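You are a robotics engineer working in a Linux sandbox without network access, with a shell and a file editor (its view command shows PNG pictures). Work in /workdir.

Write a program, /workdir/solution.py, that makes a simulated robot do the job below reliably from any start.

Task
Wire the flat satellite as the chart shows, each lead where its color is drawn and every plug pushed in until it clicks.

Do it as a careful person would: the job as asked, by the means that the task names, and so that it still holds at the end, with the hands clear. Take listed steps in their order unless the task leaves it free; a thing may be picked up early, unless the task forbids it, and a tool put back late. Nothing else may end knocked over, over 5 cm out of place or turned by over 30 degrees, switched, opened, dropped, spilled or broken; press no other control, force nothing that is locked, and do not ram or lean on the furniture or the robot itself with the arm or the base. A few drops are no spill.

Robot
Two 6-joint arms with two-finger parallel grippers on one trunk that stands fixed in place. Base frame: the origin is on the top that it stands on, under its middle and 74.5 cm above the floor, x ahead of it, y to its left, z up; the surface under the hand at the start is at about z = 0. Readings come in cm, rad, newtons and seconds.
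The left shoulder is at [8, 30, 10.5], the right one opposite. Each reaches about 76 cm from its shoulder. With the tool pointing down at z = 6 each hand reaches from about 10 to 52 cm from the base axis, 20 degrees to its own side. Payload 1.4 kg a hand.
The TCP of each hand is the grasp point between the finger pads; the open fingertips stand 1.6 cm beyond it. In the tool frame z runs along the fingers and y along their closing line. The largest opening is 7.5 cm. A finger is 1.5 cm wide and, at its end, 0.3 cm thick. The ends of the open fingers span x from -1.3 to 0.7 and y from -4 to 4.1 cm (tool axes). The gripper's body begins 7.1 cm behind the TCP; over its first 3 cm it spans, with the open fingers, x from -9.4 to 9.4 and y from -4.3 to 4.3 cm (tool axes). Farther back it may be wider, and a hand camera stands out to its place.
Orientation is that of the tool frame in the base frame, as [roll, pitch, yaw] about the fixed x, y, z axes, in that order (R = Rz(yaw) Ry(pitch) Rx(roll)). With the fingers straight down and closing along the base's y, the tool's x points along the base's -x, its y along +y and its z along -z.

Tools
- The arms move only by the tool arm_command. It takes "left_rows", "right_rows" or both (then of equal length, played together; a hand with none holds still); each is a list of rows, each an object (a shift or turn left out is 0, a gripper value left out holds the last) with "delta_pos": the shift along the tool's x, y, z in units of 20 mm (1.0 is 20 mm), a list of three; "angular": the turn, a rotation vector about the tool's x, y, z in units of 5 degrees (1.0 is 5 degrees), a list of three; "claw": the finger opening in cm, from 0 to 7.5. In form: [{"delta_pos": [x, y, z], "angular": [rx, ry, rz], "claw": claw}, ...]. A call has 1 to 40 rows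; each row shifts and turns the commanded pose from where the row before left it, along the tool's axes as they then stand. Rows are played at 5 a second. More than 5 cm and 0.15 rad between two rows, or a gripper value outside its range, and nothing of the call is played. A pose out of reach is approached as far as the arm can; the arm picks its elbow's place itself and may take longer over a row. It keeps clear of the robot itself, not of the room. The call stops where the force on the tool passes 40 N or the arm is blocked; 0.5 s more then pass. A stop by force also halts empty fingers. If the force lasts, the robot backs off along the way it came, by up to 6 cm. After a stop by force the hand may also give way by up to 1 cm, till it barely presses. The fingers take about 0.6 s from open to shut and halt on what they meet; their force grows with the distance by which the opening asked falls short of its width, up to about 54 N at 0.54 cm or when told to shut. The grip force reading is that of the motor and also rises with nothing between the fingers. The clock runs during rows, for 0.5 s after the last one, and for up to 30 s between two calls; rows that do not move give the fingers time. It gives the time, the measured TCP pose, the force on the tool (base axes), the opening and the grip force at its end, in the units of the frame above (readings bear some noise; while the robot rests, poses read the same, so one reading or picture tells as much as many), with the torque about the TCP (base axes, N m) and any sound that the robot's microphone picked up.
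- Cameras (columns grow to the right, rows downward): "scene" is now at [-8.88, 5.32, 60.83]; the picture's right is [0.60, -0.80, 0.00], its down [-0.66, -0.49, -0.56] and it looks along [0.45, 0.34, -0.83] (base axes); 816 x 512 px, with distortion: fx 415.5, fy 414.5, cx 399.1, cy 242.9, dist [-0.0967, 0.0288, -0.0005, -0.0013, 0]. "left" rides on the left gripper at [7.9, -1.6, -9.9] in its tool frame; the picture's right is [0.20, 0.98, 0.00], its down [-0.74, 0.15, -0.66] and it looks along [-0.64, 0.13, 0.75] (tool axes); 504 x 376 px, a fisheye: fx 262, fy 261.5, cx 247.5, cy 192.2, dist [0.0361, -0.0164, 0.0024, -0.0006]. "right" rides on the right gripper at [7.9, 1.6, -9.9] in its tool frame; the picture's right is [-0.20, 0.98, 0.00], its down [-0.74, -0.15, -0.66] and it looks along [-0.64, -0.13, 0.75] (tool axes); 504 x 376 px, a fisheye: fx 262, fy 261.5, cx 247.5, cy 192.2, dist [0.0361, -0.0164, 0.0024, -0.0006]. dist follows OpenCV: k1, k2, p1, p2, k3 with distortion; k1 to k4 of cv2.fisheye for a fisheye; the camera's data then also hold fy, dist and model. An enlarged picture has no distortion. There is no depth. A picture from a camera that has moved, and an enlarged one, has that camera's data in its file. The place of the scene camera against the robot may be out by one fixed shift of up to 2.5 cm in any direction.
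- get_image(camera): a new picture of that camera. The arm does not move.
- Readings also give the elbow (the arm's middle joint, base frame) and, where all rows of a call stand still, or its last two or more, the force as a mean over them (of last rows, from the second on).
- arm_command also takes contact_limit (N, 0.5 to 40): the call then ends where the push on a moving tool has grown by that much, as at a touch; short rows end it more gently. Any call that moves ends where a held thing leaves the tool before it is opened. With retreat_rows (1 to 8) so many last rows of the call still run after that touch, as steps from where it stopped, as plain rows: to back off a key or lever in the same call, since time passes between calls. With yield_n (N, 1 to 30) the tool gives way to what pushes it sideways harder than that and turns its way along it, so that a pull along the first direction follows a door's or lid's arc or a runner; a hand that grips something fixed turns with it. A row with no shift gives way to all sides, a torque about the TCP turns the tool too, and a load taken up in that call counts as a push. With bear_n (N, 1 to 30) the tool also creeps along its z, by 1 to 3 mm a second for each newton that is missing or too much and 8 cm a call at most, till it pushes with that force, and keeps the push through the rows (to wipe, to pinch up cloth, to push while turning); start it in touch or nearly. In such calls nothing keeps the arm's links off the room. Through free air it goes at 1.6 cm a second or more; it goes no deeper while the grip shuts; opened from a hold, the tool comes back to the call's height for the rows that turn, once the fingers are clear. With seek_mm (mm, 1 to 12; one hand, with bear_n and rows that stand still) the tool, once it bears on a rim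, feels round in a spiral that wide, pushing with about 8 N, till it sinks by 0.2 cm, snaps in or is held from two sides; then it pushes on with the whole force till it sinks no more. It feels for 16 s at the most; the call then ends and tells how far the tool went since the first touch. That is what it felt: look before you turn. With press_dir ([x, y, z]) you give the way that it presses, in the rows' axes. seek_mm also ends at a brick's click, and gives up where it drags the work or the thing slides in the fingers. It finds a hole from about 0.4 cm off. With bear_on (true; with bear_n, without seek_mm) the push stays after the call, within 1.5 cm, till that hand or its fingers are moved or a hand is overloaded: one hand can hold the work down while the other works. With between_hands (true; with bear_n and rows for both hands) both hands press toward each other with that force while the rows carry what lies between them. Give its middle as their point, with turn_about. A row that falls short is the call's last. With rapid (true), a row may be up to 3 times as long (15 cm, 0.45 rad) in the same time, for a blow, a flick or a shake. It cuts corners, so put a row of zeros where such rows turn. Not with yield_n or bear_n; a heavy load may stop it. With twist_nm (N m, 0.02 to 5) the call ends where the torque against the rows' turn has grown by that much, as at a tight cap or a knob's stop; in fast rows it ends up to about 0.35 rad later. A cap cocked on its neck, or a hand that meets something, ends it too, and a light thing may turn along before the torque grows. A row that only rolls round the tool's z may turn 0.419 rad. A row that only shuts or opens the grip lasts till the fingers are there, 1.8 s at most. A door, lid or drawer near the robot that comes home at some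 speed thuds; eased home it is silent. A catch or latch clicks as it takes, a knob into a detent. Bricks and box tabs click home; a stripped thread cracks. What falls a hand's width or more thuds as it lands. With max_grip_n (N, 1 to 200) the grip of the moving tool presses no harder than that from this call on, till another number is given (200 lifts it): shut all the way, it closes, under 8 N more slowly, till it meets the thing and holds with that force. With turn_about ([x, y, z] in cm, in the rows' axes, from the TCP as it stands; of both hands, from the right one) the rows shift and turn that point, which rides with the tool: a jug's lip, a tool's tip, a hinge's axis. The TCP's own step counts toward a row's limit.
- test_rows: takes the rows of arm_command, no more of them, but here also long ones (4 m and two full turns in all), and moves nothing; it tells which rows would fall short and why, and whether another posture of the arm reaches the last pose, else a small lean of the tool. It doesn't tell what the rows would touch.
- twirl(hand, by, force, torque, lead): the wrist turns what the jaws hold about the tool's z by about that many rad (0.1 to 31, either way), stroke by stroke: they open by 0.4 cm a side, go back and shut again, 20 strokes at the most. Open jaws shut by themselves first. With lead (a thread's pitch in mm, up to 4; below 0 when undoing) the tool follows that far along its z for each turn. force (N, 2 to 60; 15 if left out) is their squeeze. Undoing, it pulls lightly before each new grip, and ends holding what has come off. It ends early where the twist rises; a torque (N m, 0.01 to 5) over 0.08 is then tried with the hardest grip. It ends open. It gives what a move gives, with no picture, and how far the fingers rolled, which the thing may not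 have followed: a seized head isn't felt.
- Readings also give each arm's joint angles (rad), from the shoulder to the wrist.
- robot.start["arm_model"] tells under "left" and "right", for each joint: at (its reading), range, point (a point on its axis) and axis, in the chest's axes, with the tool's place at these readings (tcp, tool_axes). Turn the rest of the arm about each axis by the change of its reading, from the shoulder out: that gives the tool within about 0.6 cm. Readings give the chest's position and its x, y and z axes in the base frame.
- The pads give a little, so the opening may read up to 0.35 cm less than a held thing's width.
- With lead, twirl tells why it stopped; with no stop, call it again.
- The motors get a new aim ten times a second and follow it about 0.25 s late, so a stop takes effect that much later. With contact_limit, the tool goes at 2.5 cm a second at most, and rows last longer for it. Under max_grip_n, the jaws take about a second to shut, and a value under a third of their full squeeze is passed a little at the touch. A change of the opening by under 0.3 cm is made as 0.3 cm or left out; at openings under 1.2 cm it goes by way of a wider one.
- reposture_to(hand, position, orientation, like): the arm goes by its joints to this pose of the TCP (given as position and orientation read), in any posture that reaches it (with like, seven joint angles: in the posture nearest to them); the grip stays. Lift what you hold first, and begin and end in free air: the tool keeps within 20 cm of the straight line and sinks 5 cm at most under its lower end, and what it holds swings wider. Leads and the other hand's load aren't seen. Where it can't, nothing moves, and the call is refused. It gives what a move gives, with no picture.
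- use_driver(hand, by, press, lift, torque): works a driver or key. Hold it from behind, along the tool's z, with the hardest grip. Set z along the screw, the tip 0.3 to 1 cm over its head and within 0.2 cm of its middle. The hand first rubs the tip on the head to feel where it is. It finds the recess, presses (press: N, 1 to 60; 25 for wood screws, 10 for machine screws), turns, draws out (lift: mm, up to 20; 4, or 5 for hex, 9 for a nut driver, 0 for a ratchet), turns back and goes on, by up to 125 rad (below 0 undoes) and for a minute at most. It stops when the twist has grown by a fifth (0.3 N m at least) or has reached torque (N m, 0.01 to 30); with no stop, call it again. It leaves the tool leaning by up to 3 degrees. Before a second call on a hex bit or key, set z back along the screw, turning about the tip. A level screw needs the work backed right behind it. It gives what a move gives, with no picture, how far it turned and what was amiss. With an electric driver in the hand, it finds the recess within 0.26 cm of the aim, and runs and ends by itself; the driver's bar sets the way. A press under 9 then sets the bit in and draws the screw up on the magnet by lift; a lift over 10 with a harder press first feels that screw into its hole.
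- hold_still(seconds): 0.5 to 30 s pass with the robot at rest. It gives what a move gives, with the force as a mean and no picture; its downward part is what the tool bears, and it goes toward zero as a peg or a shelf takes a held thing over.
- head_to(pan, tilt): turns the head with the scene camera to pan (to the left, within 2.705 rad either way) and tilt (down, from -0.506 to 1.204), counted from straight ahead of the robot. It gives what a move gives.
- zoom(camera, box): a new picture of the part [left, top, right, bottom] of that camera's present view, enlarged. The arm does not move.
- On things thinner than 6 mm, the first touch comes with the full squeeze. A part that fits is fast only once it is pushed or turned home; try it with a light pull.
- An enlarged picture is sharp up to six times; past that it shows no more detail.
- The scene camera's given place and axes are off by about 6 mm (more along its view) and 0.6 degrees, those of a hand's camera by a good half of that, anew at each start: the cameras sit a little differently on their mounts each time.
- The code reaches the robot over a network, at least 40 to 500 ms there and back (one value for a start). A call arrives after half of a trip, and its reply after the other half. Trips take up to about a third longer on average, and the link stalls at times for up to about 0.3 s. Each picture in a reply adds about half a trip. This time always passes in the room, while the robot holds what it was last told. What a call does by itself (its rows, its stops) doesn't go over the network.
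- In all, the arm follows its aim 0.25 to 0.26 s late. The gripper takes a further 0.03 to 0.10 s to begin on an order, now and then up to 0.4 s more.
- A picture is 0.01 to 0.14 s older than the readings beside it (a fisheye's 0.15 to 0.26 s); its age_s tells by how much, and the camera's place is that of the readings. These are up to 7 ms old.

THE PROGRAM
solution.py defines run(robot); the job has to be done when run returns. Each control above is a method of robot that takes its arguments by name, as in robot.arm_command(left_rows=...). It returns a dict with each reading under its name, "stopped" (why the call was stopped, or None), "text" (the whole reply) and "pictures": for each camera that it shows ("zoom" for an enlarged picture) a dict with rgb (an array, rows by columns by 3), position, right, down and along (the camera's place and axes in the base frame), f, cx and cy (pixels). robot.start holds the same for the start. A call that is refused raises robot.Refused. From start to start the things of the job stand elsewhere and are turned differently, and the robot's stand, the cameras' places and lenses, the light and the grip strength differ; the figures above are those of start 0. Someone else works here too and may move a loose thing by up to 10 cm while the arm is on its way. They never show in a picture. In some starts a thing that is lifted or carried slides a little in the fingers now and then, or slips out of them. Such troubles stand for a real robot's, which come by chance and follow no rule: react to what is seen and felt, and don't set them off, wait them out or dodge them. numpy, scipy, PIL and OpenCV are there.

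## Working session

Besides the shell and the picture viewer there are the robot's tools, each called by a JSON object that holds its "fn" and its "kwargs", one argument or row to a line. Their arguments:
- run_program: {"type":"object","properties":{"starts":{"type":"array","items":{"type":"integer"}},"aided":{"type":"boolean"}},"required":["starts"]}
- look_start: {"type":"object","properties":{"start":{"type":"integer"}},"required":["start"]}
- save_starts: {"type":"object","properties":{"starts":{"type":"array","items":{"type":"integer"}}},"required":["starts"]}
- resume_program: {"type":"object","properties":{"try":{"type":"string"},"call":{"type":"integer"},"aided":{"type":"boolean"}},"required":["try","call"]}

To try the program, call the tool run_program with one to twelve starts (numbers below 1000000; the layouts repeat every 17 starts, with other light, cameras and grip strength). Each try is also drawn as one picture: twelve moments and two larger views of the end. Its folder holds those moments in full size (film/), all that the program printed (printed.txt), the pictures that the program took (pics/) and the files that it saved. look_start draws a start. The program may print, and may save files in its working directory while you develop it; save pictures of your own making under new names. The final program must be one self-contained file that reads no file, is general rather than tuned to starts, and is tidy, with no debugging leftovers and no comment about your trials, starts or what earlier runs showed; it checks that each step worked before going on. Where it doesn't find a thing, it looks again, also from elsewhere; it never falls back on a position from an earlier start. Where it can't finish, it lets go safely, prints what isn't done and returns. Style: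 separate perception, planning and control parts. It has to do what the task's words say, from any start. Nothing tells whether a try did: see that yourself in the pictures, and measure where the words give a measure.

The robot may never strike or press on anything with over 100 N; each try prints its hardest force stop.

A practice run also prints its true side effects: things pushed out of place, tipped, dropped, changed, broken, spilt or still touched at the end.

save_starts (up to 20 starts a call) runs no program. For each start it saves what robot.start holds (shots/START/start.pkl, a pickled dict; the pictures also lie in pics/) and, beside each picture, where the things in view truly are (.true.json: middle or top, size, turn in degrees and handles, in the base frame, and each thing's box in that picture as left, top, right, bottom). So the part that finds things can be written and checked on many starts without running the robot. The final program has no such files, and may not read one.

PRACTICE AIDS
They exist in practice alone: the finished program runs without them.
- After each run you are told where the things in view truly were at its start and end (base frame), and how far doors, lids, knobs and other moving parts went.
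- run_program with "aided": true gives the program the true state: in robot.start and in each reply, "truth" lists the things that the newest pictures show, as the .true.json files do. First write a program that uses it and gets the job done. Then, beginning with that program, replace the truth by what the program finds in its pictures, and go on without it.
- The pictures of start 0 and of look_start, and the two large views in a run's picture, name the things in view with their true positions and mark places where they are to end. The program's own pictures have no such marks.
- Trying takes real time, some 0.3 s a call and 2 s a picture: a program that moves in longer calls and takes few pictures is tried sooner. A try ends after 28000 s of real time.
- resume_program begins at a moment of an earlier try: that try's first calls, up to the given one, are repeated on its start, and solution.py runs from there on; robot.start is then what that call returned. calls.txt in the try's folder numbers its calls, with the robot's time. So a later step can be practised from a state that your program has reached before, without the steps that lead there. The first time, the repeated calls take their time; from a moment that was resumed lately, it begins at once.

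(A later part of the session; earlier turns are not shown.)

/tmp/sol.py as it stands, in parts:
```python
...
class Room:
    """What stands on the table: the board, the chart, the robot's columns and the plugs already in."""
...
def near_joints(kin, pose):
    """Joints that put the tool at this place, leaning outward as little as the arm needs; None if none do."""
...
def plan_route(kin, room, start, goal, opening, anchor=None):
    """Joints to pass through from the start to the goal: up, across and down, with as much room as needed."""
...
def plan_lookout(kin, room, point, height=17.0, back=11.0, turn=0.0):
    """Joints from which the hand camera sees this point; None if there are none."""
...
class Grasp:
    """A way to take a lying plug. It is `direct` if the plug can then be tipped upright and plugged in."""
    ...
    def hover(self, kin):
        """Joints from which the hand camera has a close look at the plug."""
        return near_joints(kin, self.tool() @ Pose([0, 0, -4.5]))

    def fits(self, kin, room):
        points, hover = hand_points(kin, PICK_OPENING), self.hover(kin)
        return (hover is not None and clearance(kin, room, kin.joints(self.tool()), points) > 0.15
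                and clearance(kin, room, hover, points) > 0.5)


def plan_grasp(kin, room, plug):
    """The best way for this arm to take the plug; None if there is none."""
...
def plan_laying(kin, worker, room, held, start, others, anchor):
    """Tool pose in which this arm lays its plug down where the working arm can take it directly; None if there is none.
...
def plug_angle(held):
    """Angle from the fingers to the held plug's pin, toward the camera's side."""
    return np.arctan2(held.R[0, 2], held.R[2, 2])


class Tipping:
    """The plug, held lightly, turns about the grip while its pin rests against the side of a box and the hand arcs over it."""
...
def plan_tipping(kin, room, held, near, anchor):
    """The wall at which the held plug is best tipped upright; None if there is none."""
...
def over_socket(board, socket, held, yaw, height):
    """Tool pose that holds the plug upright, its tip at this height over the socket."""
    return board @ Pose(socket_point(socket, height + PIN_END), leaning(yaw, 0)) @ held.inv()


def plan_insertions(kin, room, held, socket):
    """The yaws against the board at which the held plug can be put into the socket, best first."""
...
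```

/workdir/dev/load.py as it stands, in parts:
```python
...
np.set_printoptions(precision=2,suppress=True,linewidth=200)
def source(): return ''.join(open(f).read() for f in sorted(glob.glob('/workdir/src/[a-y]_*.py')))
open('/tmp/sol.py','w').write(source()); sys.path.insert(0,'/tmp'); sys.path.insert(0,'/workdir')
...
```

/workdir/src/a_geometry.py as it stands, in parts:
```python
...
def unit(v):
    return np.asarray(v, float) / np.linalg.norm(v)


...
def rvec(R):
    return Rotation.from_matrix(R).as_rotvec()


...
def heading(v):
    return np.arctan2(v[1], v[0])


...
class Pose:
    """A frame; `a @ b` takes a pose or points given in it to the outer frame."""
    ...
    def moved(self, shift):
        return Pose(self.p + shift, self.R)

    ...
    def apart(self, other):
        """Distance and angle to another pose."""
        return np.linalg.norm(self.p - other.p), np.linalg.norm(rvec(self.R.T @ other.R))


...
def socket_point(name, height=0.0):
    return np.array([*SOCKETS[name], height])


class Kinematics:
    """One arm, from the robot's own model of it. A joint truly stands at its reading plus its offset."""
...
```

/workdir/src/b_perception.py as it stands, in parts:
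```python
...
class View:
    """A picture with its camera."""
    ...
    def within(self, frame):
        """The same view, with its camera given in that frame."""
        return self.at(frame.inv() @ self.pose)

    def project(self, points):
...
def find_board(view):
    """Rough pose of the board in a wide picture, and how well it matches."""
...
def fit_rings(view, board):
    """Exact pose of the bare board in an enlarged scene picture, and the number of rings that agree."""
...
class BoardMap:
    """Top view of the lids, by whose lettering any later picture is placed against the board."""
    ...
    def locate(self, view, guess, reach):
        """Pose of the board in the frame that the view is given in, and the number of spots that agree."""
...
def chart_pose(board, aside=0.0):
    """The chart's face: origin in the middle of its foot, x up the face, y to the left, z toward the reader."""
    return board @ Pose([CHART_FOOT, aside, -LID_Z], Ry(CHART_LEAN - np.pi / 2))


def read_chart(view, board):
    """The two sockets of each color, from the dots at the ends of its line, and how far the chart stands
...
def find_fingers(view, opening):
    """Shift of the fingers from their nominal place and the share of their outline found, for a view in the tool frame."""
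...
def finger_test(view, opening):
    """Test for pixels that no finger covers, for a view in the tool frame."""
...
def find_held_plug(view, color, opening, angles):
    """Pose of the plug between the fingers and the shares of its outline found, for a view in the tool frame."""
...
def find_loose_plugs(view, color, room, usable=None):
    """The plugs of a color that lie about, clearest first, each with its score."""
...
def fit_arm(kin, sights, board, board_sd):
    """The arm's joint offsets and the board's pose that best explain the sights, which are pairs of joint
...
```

```bash
cd /workdir/src && cat > d_control.py <<'EOF'


# ======================================================================================================
# Control
# ======================================================================================================

FULL_GRIP, LIGHT_GRIP = 200, 4


class Setback(Exception):
    """A step did not work."""


class Link:
    """The robot with its latest readings."""

    def __init__(self, robot):
        self.robot, self.readings = robot, dict(robot.start)

    def call(self, control, **arguments):
        try:
            reply = getattr(self.robot, control)(**arguments)
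        except self.robot.Refused as refusal:
            raise Setback(f'{control} was refused: {refusal}') from None
        self.readings.update(reply)
        return reply

    def picture(self, camera):
        return View(self.call('get_image', camera=camera)['pictures'][camera])

    def zoom(self, camera, view, point, half_height):
        """Enlarged picture round a point, for a camera that stands as in the view."""
        half = half_height * view.size / view.size[1]
        middle = np.clip(view.project(point), half, view.size - half)
        box = [int(round(edge)) for edge in (*(middle - half), *(middle + half))]
        return View(self.call('zoom', camera=camera, box=box)['pictures']['zoom'])


class Head:
    """The scene camera."""

    def __init__(self, link):
        self.link, self.shift = link, np.zeros(3)

    def true(self, view):
        return view.at(view.pose.moved(self.shift))

    def look_at(self, point):
        sight = point - np.array([-8.0, 3.0, 60.0])
        tilt = np.arctan2(-sight[2], np.linalg.norm(sight[:2]))
        self.link.call('head_to', pan=float(heading(sight)), tilt=float(min(tilt, 1.2)))
        return self.true(self.link.picture('scene'))

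    def zoom(self, view, point, half_height):
        return self.true(self.link.zoom('scene', view, point, half_height))


class Arm:
    """One arm with its hand and camera. Poses and joints are the true ones, as far as they are known."""
    CREEP = np.array([0.02, 0.012, 0.02, 0.02, 0.03, 0.035])  # more than each joint's play from friction

    def __init__(self, link, side):
        self.link, self.side = link, side
        self.kin = Kinematics(link.readings['arm_model'][side], np.array(link.readings['chest position']))
        self.aim = self.kin.joints(self.read_pose())
        self.camera = View(link.readings['pictures'][side]).within(self.read_pose())
        self.mount, self.sights = np.zeros(3), []

    def reading(self, name):
        return self.link.readings[f'{self.side}_{name}']

    def read_pose(self):
        return Pose(self.reading('position'), Rotation.from_euler('xyz', self.reading('orientation')).as_matrix())

    def joints(self):
        joints = self.kin.joints(self.read_pose())
        return np.where(np.isnan(joints), np.array(self.reading('joint angles'))[Kinematics.JOINTS], joints) + self.kin.offsets

    def tool(self):
        return self.kin.pose(self.joints())

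    def lag(self):
        """How far the command leads the joints."""
        return self.aim + self.kin.offsets - self.joints()

    def holds_plug(self):
        return 1.1 < self.reading('width') < 1.65

    def in_tool(self, view):
        return view.within(self.read_pose() @ Pose(self.mount))

    def picture(self):
        """A picture from the hand, in the tool frame."""
        return self.in_tool(self.link.picture(self.side))

    def close_up(self):
        """An enlarged picture of the fingertips, in the tool frame."""
        return self.in_tool(self.link.zoom(self.side, self.camera, np.array([0, 0, 2.0]), 70))

    def command(self, rows, **options):
        reply = self.link.call('arm_command', **{f'{self.side}_rows': rows}, **options)
        if reply['stopped']:
            self.aim = self.joints() - self.kin.offsets
            raise Setback(f"the {self.side} arm stopped: {reply['stopped']}")
        return reply.get('heard') or ''

    def move(self, path, step=3.5, opening=None):
        """Commands the joints through the path, easing in and out, by about `step` cm a row; gives what was heard."""
        if not np.isfinite(path).all():
            raise Setback('a pose is out of reach')
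        corners = [self.aim, *(joints - self.kin.offsets for joints in path)]
        fine = np.concatenate([np.linspace(a, b, 6, endpoint=False) for a, b in zip(corners, corners[1:])] + [corners[-1:]])
        poses = [self.kin.pose(joints) for joints in fine]
        way = np.cumsum([0] + [max(np.divide(a.apart(b), (step, min(0.06 * step, 0.125)))) + 1e-9 for a, b in zip(poses, poses[1:])])
        count = int(np.ceil(way[-1] + 1.0))
        strides = np.minimum(1, 0.5 * np.minimum(np.arange(count) + 1, count - np.arange(count)))
        marks = np.r_[0, np.cumsum(strides) * way[-1] / strides.sum(), way[-1]]
        stops = np.array([np.interp(marks, way, angles) for angles in fine.T]).T
        poses, rows, heard = [self.kin.pose(joints) for joints in stops], [], ''
        for a, b in zip(poses, poses[1:]):
            change = a.inv() @ b
            rows.append({'delta_pos': (change.p / 2).tolist(), 'angular': (np.degrees(rvec(change.R)) / 5).tolist()})
        if opening is not None:
            rows[0]['claw'] = opening
        for first in range(0, len(rows), 40):
            heard += self.command(rows[first:first + 40])
            self.aim = stops[min(first + 40, len(rows))]
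        note('move', self)
        return heard

    def shift(self, by, step=1.5):
        """Shifts the commanded pose; gives what was heard."""
        pose = self.kin.pose(self.aim + self.kin.offsets)
        return self.move([self.kin.joints(pose.moved(share * np.asarray(by))) for share in (0.5, 1)], step)

    def steer(self, pose, tolerance, tries=3, step=1.5):
        """Brings the tool to the pose by its readings; gives the distance that is left."""
        for _ in range(tries):
            self.move([self.kin.joints(pose) + np.clip(self.lag(), -0.09, 0.09)], step)
            left = self.tool().apart(pose)[0]
            if left < tolerance:
                break
        return left

    def creep(self, pose, lead):
        """Comes down on the pose with every joint moving one way, so that friction holds each back by the same
        amount each time; `lead` makes up for that."""
        joints = self.kin.joints(pose)
        above = self.kin.joints(pose.moved(0.8 * UP)) - joints
        ways = np.where([0, 1, 1, 1, 0, 0], np.sign(above), -1)
        self.move([joints + lead + above + ways * self.CREEP, joints + lead], step=0.5)
        return joints - self.joints()

    def grip(self, force):
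        self.command([{'claw': 0.0}] * 5, max_grip_n=force)

    def open(self, opening):
        self.command([{'claw': opening}] * 3, max_grip_n=FULL_GRIP)
EOF
cat > e_job.py <<'EOF'


# ======================================================================================================
# The job
# ======================================================================================================

PARKED = {'left': np.array([-1.5, -0.1, 1.5, 1.45, 1.57, 0.0]), 'right': np.array([0.0, -0.1, 1.4, 1.4, 1.57, 0.0])}


class Job:
    """The left arm does the wiring; the right one only hands over leads that lie beyond its reach."""

    def __init__(self, robot):
        self.link = Link(robot)
        self.head, self.left, self.right = Head(self.link), Arm(self.link, 'left'), Arm(self.link, 'right')
        self.room = self.map = self.wiring = None
        self.loose = {color: [] for color in HUES}

    # -------------------------------------------------------------------------------------- getting ready

    def prepare(self):
        for arm in (self.left, self.right):
            self.find_mount(arm, arm.camera)
        for arm in (self.right, self.left):
            arm.move([arm.joints() - [0, 0.2, 0, 0, 0, 0], PARKED[arm.side]], opening=OPEN)
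        self.survey_board()
        self.survey_chart()
        seen = self.room.board.p
        self.calibrate(self.left, [(4, 12), (2, 0), (3, -10)])
        self.head.shift += self.room.board.p - seen
        self.loose = {color: [plug.moved(self.room.board.p - seen) for plug in plugs] for color, plugs in self.loose.items()}

    def find_mount(self, arm, view):
        """Finds the fingers in the hand camera's picture, and so how the camera sits."""
        shift, found = find_fingers(view, arm.reading('width'))
        note('mount', arm.side, shift, found)
        if found > 0.5:
            arm.mount = arm.mount + shift
        return found > 0.5

    def survey_board(self):
        for point in ([33, 19, 0], [25, 25, 0], [35, 0, 0], [35, 40, 0]):
            view = self.head.look_at(np.array(point))
            rough, match = find_board(view)
            if match > 0.55:
                close = self.head.zoom(view, rough @ [4, 0, 0], 85)
                board, rings = fit_rings(close, rough)
                note('board', match, rings, board and board.p)
                if rings >= 8:
                    self.map = BoardMap(close, board)
                    self.head.shift[2] = LID_Z - board.p[2]
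                    self.room = Room(Pose([*board.p[:2], LID_Z], Rz(heading(board.R[:, 0]))))
                    self.first_view = self.head.true(view)
                    return
        raise Setback('the boxes were not found')

    def survey_chart(self):
        for aside, half in ((0, 130), (-10, 170), (10, 170), (0, 250)):
            middle = chart_pose(self.room.board, aside) @ [14, 0, 0]
            chart = read_chart(self.head.zoom(self.head.look_at(middle), middle, half), self.room.board)
            note('chart', chart)
            if chart:
                self.wiring, self.room.chart_aside = chart
                for color in HUES:
                    self.remember(color, find_loose_plugs(self.first_view, color, self.room))
                return
        raise Setback('the chart could not be read')

    def calibrate(self, arm, spots):
        """Looks at the board from above these spots on it, to learn the arm's joint offsets."""
        for (x, y), turn in zip(spots * 2, (-0.6, 0.0, 0.6, 0.0, 0.4, -0.3)):
            joints = plan_lookout(arm.kin, self.room, self.room.board @ [x, y, 0], height=13.0, back=1.0, turn=turn)
            if joints is not None and len(arm.sights) < 3:
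                self.travel(arm, joints, OPEN)
                self.sight_board(arm, reach=4.5)
        if len(arm.sights) < 2:
            raise Setback(f'the {arm.side} hand could not make out the board')

    def sight_board(self, arm, reach):
        """The board's pose in the tool frame as the hand sees it now, or None; each sight refines the arm's offsets."""
        board, spots = self.map.locate(arm.picture(), arm.tool().inv() @ self.room.board, reach)
        note('sight', arm, board, spots)
        if spots < 10:
            return None
        joints = arm.joints() - arm.kin.offsets
        if all(np.abs(joints - other).max() > 0.08 for other, _ in arm.sights):
            arm.sights.append((joints, board.inv()))
            arm.kin.offsets, self.room.board = fit_arm(arm.kin, arm.sights, self.room.board, 1.5 if arm is self.left else 0.01)
            note('offsets', np.degrees(arm.kin.offsets), self.room.board.p)
        return board

    # --------------------------------------------------------------------------------------- getting about

    def travel(self, arm, goal, opening, anchor=None):
        """Takes the hand to these joints, over and round what stands on the table."""
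        if goal is None:
            raise Setback('a pose is out of reach')
        carrying = opening == PLUG_OPENING
        route = plan_route(arm.kin, self.room, arm.joints(), goal, opening, anchor)
        if route is None:
            raise Setback('there is no free way')
        arm.move(route, step=2.6 if carrying else 3.8, opening=None if carrying else opening)
        if carrying and not arm.holds_plug():
            raise Setback('the plug slipped out of the fingers')

    def park(self, arm):
        if np.abs(arm.joints() - PARKED[arm.side]).max() > 0.15:
            self.travel(arm, PARKED[arm.side], OPEN)

    # ---------------------------------------------------------------------------------------- finding plugs

    def remember(self, color, found):
        if found:
            self.loose[color] = [plug for plug, score in found if score > 0.55 * found[0][1]][:2]
        return found and self.loose[color]

    def plugs_from_hand(self, arm, color):
        view, tool = arm.picture(), arm.tool()
        found = find_loose_plugs(view.at(tool @ view.pose), color, self.room, finger_test(view, arm.reading('width')))
        note('hand sees', color, found, arm)
        return found

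    def expected_place(self, color):
        """Where a loose plug of this lead is likely to lie."""
        anchor, known = self.room.anchor(color), self.loose[color]
        place = known[0].p if known else self.room.board @ [-8, 28 * np.sign(SOCKETS[self.wiring[color][0]][1]), -3]
        if anchor is not None:
            place = anchor + (place - anchor) * min(1.0, 20 / np.linalg.norm(place - anchor))
        return np.r_[place[:2], BODY_R]

    def lookouts(self, color):
        """What is seen of this lead's loose plugs from one place after another, starting with the likeliest."""
        arm, place = self.left, self.expected_place(color)

        def from_hand(point):
            joints = plan_lookout(arm.kin, self.room, point)
            if joints is None:
                return []
            self.travel(arm, joints, OPEN)
            return self.plugs_from_hand(arm, color)

        def from_head(point, half):
            self.park(arm)
            found = find_loose_plugs(self.head.zoom(self.head.look_at(point), point, half), color, self.room)
            note('head sees', color, found)
            return found

        if np.linalg.norm(place[:2] - arm.kin.base) < 48:
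            yield from_hand(place)
        yield from_head(place, 110)
        for point in ([25, -8, 0], [30, 20, 0], [25, 50, 0]):
            yield from_head(np.array(point, float), 170)
        for azimuth in (1.2, 0.6, 0.0, -0.6, -1.2):
            yield from_hand(np.r_[arm.kin.base + 24 * np.array([np.cos(azimuth), np.sin(azimuth)]), 0])

    def choose_grasp(self, plugs):
        """The arm and the grasp for the handiest of these plugs; None if none can be taken."""
        for arm in (self.left, self.right):
            grasps = [grasp for grasp in (plan_grasp(arm.kin, self.room, plug) for plug in plugs) if grasp]
            if grasps:
                return arm, min(grasps, key=lambda grasp: grasp.cost)
        return None

    def find(self, color):
        for found in self.lookouts(color):
            choice = found and self.choose_grasp(self.remember(color, found))
            if choice:
                return choice
        raise Setback(f'no {color} plug was found where it can be taken')

    # ---------------------------------------------------------------------------------------------- picking

    def close_in(self, arm, grasp, color):
        """Hovers over the plug till the hand camera has it plainly in the place where it was expected."""
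        for _ in range(4):
            self.travel_near(arm, grasp.hover(arm.kin))
            plugs = self.remember(color, self.plugs_from_hand(arm, color))
            if not plugs:
                break
            plug, before = min(plugs, key=lambda plug: np.linalg.norm(plug.p - grasp.plug.p)), grasp
            grasp = Grasp(plug, *before.style)
            if not (grasp.direct and grasp.fits(arm.kin, self.room)):
                grasp = plan_grasp(arm.kin, self.room, plug)
            if grasp is None:
                break
            distance, angle = grasp.tool().apart(before.tool())
            if distance < 1.8 and angle < 0.35:
                return grasp
        raise Setback(f'the {color} plug is not where it was seen')

    def travel_near(self, arm, goal):
        distance, angle = arm.tool().apart(arm.kin.pose(goal))
        if distance < 4 and angle < 0.6:
            arm.move([goal], opening=OPEN)
        else:
            self.travel(arm, goal, OPEN)

    def pick(self, arm, grasp):
        """Takes the plug and lifts it; gives its pose in the tool frame."""
        pose = grasp.tool()
        arm.move([arm.kin.joints(pose @ Pose([0, 0, -2.6]))], opening=PICK_OPENING)
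        arm.steer(pose @ Pose([0, 0, -1.7]), 0.25)
        arm.steer(pose.moved(-0.25 * UP), 0.45, tries=2, step=0.8)
        held = arm.tool().inv() @ grasp.plug
        note('down', arm, pose, held.p)
        arm.grip(FULL_GRIP)
        if arm.holds_plug():
            arm.move([grasp.hover(arm.kin)], step=1.5)
        if not arm.holds_plug():
            raise Setback('the fingers missed the plug')
        return held

    def lay_down(self, arm, held, color):
        """Lays the held plug where the left arm can take it well."""
        others = [plug for other, plugs in self.loose.items() if other != color for plug in plugs]
        anchor = self.room.anchor(color)
        pose = plan_laying(arm.kin, self.left.kin, self.room, held, arm.tool() @ held, others, anchor)
        if pose is None:
            raise Setback('there is no place to lay the plug')
        note('lay', pose.p)
        above = near_joints(arm.kin, pose.moved(4 * UP))
        self.travel(arm, above, PLUG_OPENING, anchor)
        arm.steer(pose, 0.4, tries=2)
        arm.open(PICK_OPENING)
        arm.move([above])
        self.loose[color] = [pose @ held]

    # ------------------------------------------------------------------------------------------ plugging in

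    def see_held(self, color, angles):
        """The held plug's pose in the tool frame."""
        if not self.left.holds_plug():
            raise Setback('the plug slipped out of the fingers')
        held, found = find_held_plug(self.left.close_up(), color, self.left.reading('width'), angles)
        note('held', color, held, found, self.left)
        if found[0] < 0.45:
            raise Setback('the plug is not plain to see in the fingers')
        return held

    def tip_upright(self, held, color):
        """Turns the plug in the fingers till it points nearly as they do; gives its pose in the tool frame."""
        arm, anchor = self.left, self.room.anchor(color)
        wall = plan_tipping(arm.kin, self.room, held, arm.tool().p, anchor)
        if wall is None:
            raise Setback('no box is free to tip the plug against')
        self.travel(arm, near_joints(arm.kin, Tipping(self.room.board, wall, held).tool(0, 1.2).moved(3.5 * UP)), PLUG_OPENING, anchor)
        held, deeper = self.see_held(color, (0.6, 2.1)), 0.0
        for _ in range(4):
            tipping = Tipping(self.room.board, wall, held)
            arm.move([arm.kin.joints(tipping.tool(0, 1.0).moved(2 * UP))])
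            arm.steer(tipping.tool(0, 0.8), 0.3)
            arm.grip(LIGHT_GRIP)
            steps = int(np.ceil((tipping.angle - tipping.first_lean) / 0.3))
            for share in np.linspace(0, 1, steps + 1)[:-1]:
                arm.steer(tipping.tool(share, -deeper), 0.35, tries=2, step=0.6)
                note('tip', arm, tipping.tool(share, -deeper), color)
            arm.steer(tipping.tool(1, -deeper), 0.15, tries=4, step=0.6)
            note('tip', arm, tipping.tool(1, -deeper), color)
            arm.move([arm.kin.joints(tipping.tool(1, 0.6))], step=0.8)
            arm.grip(FULL_GRIP)
            arm.move([near_joints(arm.kin, tipping.tool(1, 1.2).moved(3.5 * UP))])
            held = self.see_held(color, (-0.5, tipping.angle + 0.3))
            if plug_angle(held) < WORK_LEAN + 0.17:
                return held
            deeper += min(0.4, 1.5 * (plug_angle(held) - WORK_LEAN))
        raise Setback('the plug did not turn upright')

    def sight_socket(self, held, color):
        """The board's pose as the arm has it here, and the held plug's pose in the tool frame."""
        board = self.sight_board(self.left, reach=1.5)
        if board is None:
            raise Setback('the lids are not plain to see')
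        return self.left.tool() @ board, self.see_held(color, plug_angle(held) + np.array([-0.3, 0.3]))

    def aim_at(self, socket, board, held, yaw, height, lead):
        """Brings the plug's tip right over the socket by the arm's readings; gives the lead that this took."""
        arm, pose = self.left, over_socket(board, socket, held, yaw, height)
        for gain in (1.0, 0.7, 0.6, 0.5, 0.5):
            lead = lead + gain * arm.creep(pose, lead)
            miss = board.inv() @ arm.tool() @ held @ [0, 0, PIN_END] - socket_point(socket, height)
            note('aim', miss)
            if np.linalg.norm(miss[:2]) < 0.09 and abs(miss[2]) < 0.3:
                break
        return lead

    def push(self, socket, board, held):
        """Pushes the plug straight down; tells whether it clicked."""
        arm = self.left
        for _ in range(12):
            heard = arm.shift(-0.55 * board.R[:, 2], step=0.25)
            tip = board.inv() @ arm.tool() @ held @ [0, 0, PIN_END] - socket_point(socket)
            note('push', tip, arm.reading('force'), heard, arm)
            if 'snap' in heard or 'click' in heard:
                return True
            if arm.reading('force')[2] > (32 if tip[2] < -0.35 else 15) or np.linalg.norm(tip[:2]) > 0.6:
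                break
        return False

    def insert(self, held, color, socket):
        arm, anchor = self.left, self.room.anchor(color)
        yaws = plan_insertions(arm.kin, self.room, held, socket)
        if not yaws:
            raise Setback(f'the hand cannot get at {socket}')
        yaw, lead = yaws[0], np.zeros(6)
        self.travel(arm, arm.kin.joints(over_socket(self.room.board, socket, held, yaw, 2.0)), PLUG_OPENING, anchor)
        for _ in range(4):
            board, held = self.sight_socket(held, color)
            lead = lead + arm.creep(over_socket(board, socket, held, yaw, 0.6), lead)
            board, held = self.sight_socket(held, color)
            lead = self.aim_at(socket, board, held, yaw, 0.3, lead)
            note('before push', color, socket, arm)
            if self.push(socket, board, held):
                self.room.seated[socket] = color
                self.let_go()
                return
            note('missed', color, socket, arm)
            arm.move([arm.kin.joints(over_socket(board, socket, held, yaw, 1.5))], step=1.0)
        raise Setback(f'the {color} plug did not click into {socket}')

    def let_go(self):
        """Eases the push, opens the fingers and draws them off the cable."""
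        arm = self.left
        arm.move([arm.joints()], step=1.0)
        arm.open(PICK_OPENING)
        pose = arm.tool()
        back = unit([*pose.R[:2, 0], 0])
        path = [near_joints(arm.kin, pose.moved(out * back + up * UP)) for out, up in ((1, 2.5), (3, 6))]
        arm.move([joints for joints in path if joints is not None], step=2.0)

    def connect(self, color, socket):
        """Finds a loose plug of this color and plugs it in."""
        for _ in range(4):
            arm, grasp = self.find(color)
            note('grasp', arm.side, grasp.style, grasp.plug.p)
            if arm is self.right:
                self.park(self.left)
                if not arm.sights:
                    self.calibrate(arm, [(0, -14), (-3, -10), (6, -12)])
            grasp = self.close_in(arm, grasp, color)
            held = self.pick(arm, grasp)
            self.loose[color] = [plug for plug in self.loose[color] if plug is not grasp.plug] or self.loose[color]
            if arm is self.left and grasp.direct:
                return self.insert(self.tip_upright(held, color), color, socket)
            self.lay_down(arm, held, color)
            self.park(self.right)
        raise Setback(f'the {color} plug does not come to lie well')

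    def recover(self):
        """Sets down what a hand holds, and lifts the hands."""
        for arm in (self.right, self.left):
            try:
                if arm.reading('width') < 2.5:
                    arm.open(PICK_OPENING)
                pose = arm.tool()
                if pose.p[2] < 10:
                    arm.move([near_joints(arm.kin, pose.moved(4 * UP))])
                self.park(self.right)
            except Setback as setback:
                print(setback)

    def wire(self):
        order = sorted(self.wiring, key=lambda color: abs(sum(SOCKETS[name][1] for name in self.wiring[color])))
        for color in order:
            for socket in self.wiring[color]:
                for _ in range(4):
                    if socket in self.room.seated:
                        break
                    try:
                        note('begin', color, socket, self)
                        self.connect(color, socket)
                        print(f'{color} plug clicked into {socket}')
                    except Setback as setback:
                        print(f'{color} plug for {socket}: {setback}')
                        self.recover()
        self.park(self.left)


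def run(robot):
    job = Job(robot)
    try:
        job.prepare()
        job.wire()
    except Setback as setback:
        print(f'Not done: {setback}')
EOF
cat > z_debug.py <<'EOF'


# ---------------------------------------------------------------- development logging
import pickle, time, traceback, os
np.set_printoptions(precision=2, suppress=True, linewidth=250)
DBG = {'calls': 0, 'link': None, 'truth': [], 'moves': [], 'job': None, 't0': time.time()}
RESUME = None
STOP_AFTER = None
class Done(Exception): pass
def _pack(o):
    if isinstance(o, Link): return ('@link',)
    if type(o).__name__ in globals() and isinstance(globals()[type(o).__name__], type) and hasattr(o, '__dict__'): return ('@obj', type(o).__name__, _pack(o.__dict__))
    if isinstance(o, dict): return {k: _pack(v) for k, v in o.items()}
    if isinstance(o, (list, tuple)): return type(o)(_pack(v) for v in o)
    return o
def _unpack(o, link):
    if isinstance(o, tuple) and o and isinstance(o[0], str) and o[0] == '@link': return link
    if isinstance(o, tuple) and o and isinstance(o[0], str) and o[0] == '@obj':
        x = object.__new__(globals()[o[1]]); x.__dict__.update(_unpack(o[2], link)); return x
    if isinstance(o, dict): return {k: _unpack(v, link) for k, v in o.items()}
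    if isinstance(o, (list, tuple)): return type(o)(_unpack(v, link) for v in o)
    return o
def _true(color, near):
    ts = [t for t in DBG['truth'] if t['name'] == color + ' plug']
    return min(ts, key=lambda t: np.linalg.norm(np.array(t['centre']) - near)) if ts else None
def _ts(color, near):
    t = _true(color, near)
    return f" TRUE {t['centre']} yaw {t['yaw']-90:.0f} tilt {t['tilt']}" if t else ''
def note(kind, *a):
    t = f"{DBG['link'].readings['time_s']:.0f}s #{DBG['calls']}"
    if kind == 'move':
        arm = a[0]; DBG['moves'].append((arm.side, arm.aim.copy(), arm.joints() - arm.kin.offsets)); return
    if kind == 'begin':
        pickle.dump((_pack(a[2]), DBG['calls'], {k: v for k, v in DBG['link'].readings.items() if k != 'pictures'}), open(f"ck{DBG['calls']}.pkl", 'wb')); pickle.dump(DBG['moves'], open('moves.pkl', 'wb'))
        print(t, '=========', a[0], a[1], 'real %.0f' % (time.time() - DBG['t0']), flush=True)
        if STOP_AFTER is not None and len(a[2].room.seated) >= STOP_AFTER: raise Done
    elif kind == 'sight':
        arm, board, spots = a; B = board and arm.tool() @ board; G = DBG['job'].room.board
        print(t, 'sight', spots, *((B @ (G.inv() @ arm.tool().p) - arm.tool().p, np.degrees(rvec(B.R @ G.R.T))) if B else ()))
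    elif kind in ('hand sees', 'head sees'):
        print(t, kind, a[0], *[f"{p.p} yaw {np.degrees(heading(p.R[:, 2])):.0f} s{s:.2f}" + _ts(a[0], p.p) + ';' for p, s in a[1]], '' if a[1] else [x['centre'] for x in DBG['truth'] if x['name'] == a[0] + ' plug'])
    elif kind == 'down': print(t, 'down err', a[0].tool().p - a[1].p, 'held', a[2], 'F', a[0].reading('force'))
    elif kind == 'held':
        W = a[3].tool() @ a[1]
        print(t, 'held', a[1].p, 'th %.1f' % np.degrees(plug_angle(a[1])), a[2], 'w', a[3].reading('width'), 'at', W.p, 'tilt %.0f' % np.degrees(np.arccos(-W.R[2, 2])) + _ts(a[0], W.p))
    elif kind == 'tip': print(t, ' tip err', a[0].tool().p - a[1].p, 'lag', np.degrees(a[0].lag()).round(1), 'w', a[0].reading('width'))
    elif kind == 'push': print(t, ' push', a[0], 'F', a[1], a[2])
    elif kind in ('before push', 'missed'):
        if 'truth' in DBG['link'].readings: a[2].close_up()
        print(t, kind, _ts(a[0], a[2].tool().p))
    else: print(t, kind, *a)
_call = Link.call
def _logged(self, control, **arguments):
    DBG['calls'] += 1; DBG['link'] = self
    reply = _call(self, control, **arguments)
    if reply.get('truth'): DBG['truth'] = reply['truth']
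    if reply.get('heard') and 'snap' not in reply['heard']: print('   heard', reply['heard'])
    extra = [l for l in reply['text'].split('\n') if control == 'arm_command' and not l.startswith(('left_', 'right_', 'chest', 'head', 'time_s', 'heard')) and 'joints allow' not in l]
    if extra: print('   #%d' % DBG['calls'], extra)
    return reply
Link.call = _logged
_init = Job.__init__
def _job(self, robot):
    _init(self, robot); DBG['job'] = self; DBG['link'] = self.link
Job.__init__ = _job
_run = run
def run(robot):
    try:
        if RESUME:
            link = Link(robot); state, DBG['calls'], old = pickle.load(open(RESUME, 'rb')); link.readings = {**old, **link.readings}
            job = DBG['job'] = _unpack(state, link); DBG['link'] = link; job.wire()
        else: _run(robot)
    except Done: pass
    except Exception: traceback.print_exc(); print(traceback.format_exc())
    print('END seated', len(DBG['job'].room.seated), 'real %.0f' % (time.time() - DBG['t0']))
EOF
cat > /workdir/build.py <<'EOF'
import glob,sys,re
src=''.join(open(f).read() for f in sorted(glob.glob('/workdir/src/[a-y]_*.py')))
if sys.argv[1:]==['final']:
    src=''.join(l for l in src.splitlines(True) if not l.lstrip().startswith('note('))
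else:
    dbg=open('/workdir/src/z_debug.py').read()
    for a in sys.argv[1:]:
        k,v=a.split('=',1)
        if k=='RESUME':
            r,c=v.split(':'); v=repr(glob.glob(f'/workdir/runs/{r}*')[0]+f'/ck{c}.pkl')
        dbg=dbg.replace(f'{k} = None',f'{k} = {v}',1)
    src+=dbg
compile(src,'solution.py','exec'); open('/workdir/solution.py','w').write(src)
EOF
cd /workdir && python3 build.py STOP_AFTER=2
```

```text
(no output)
```

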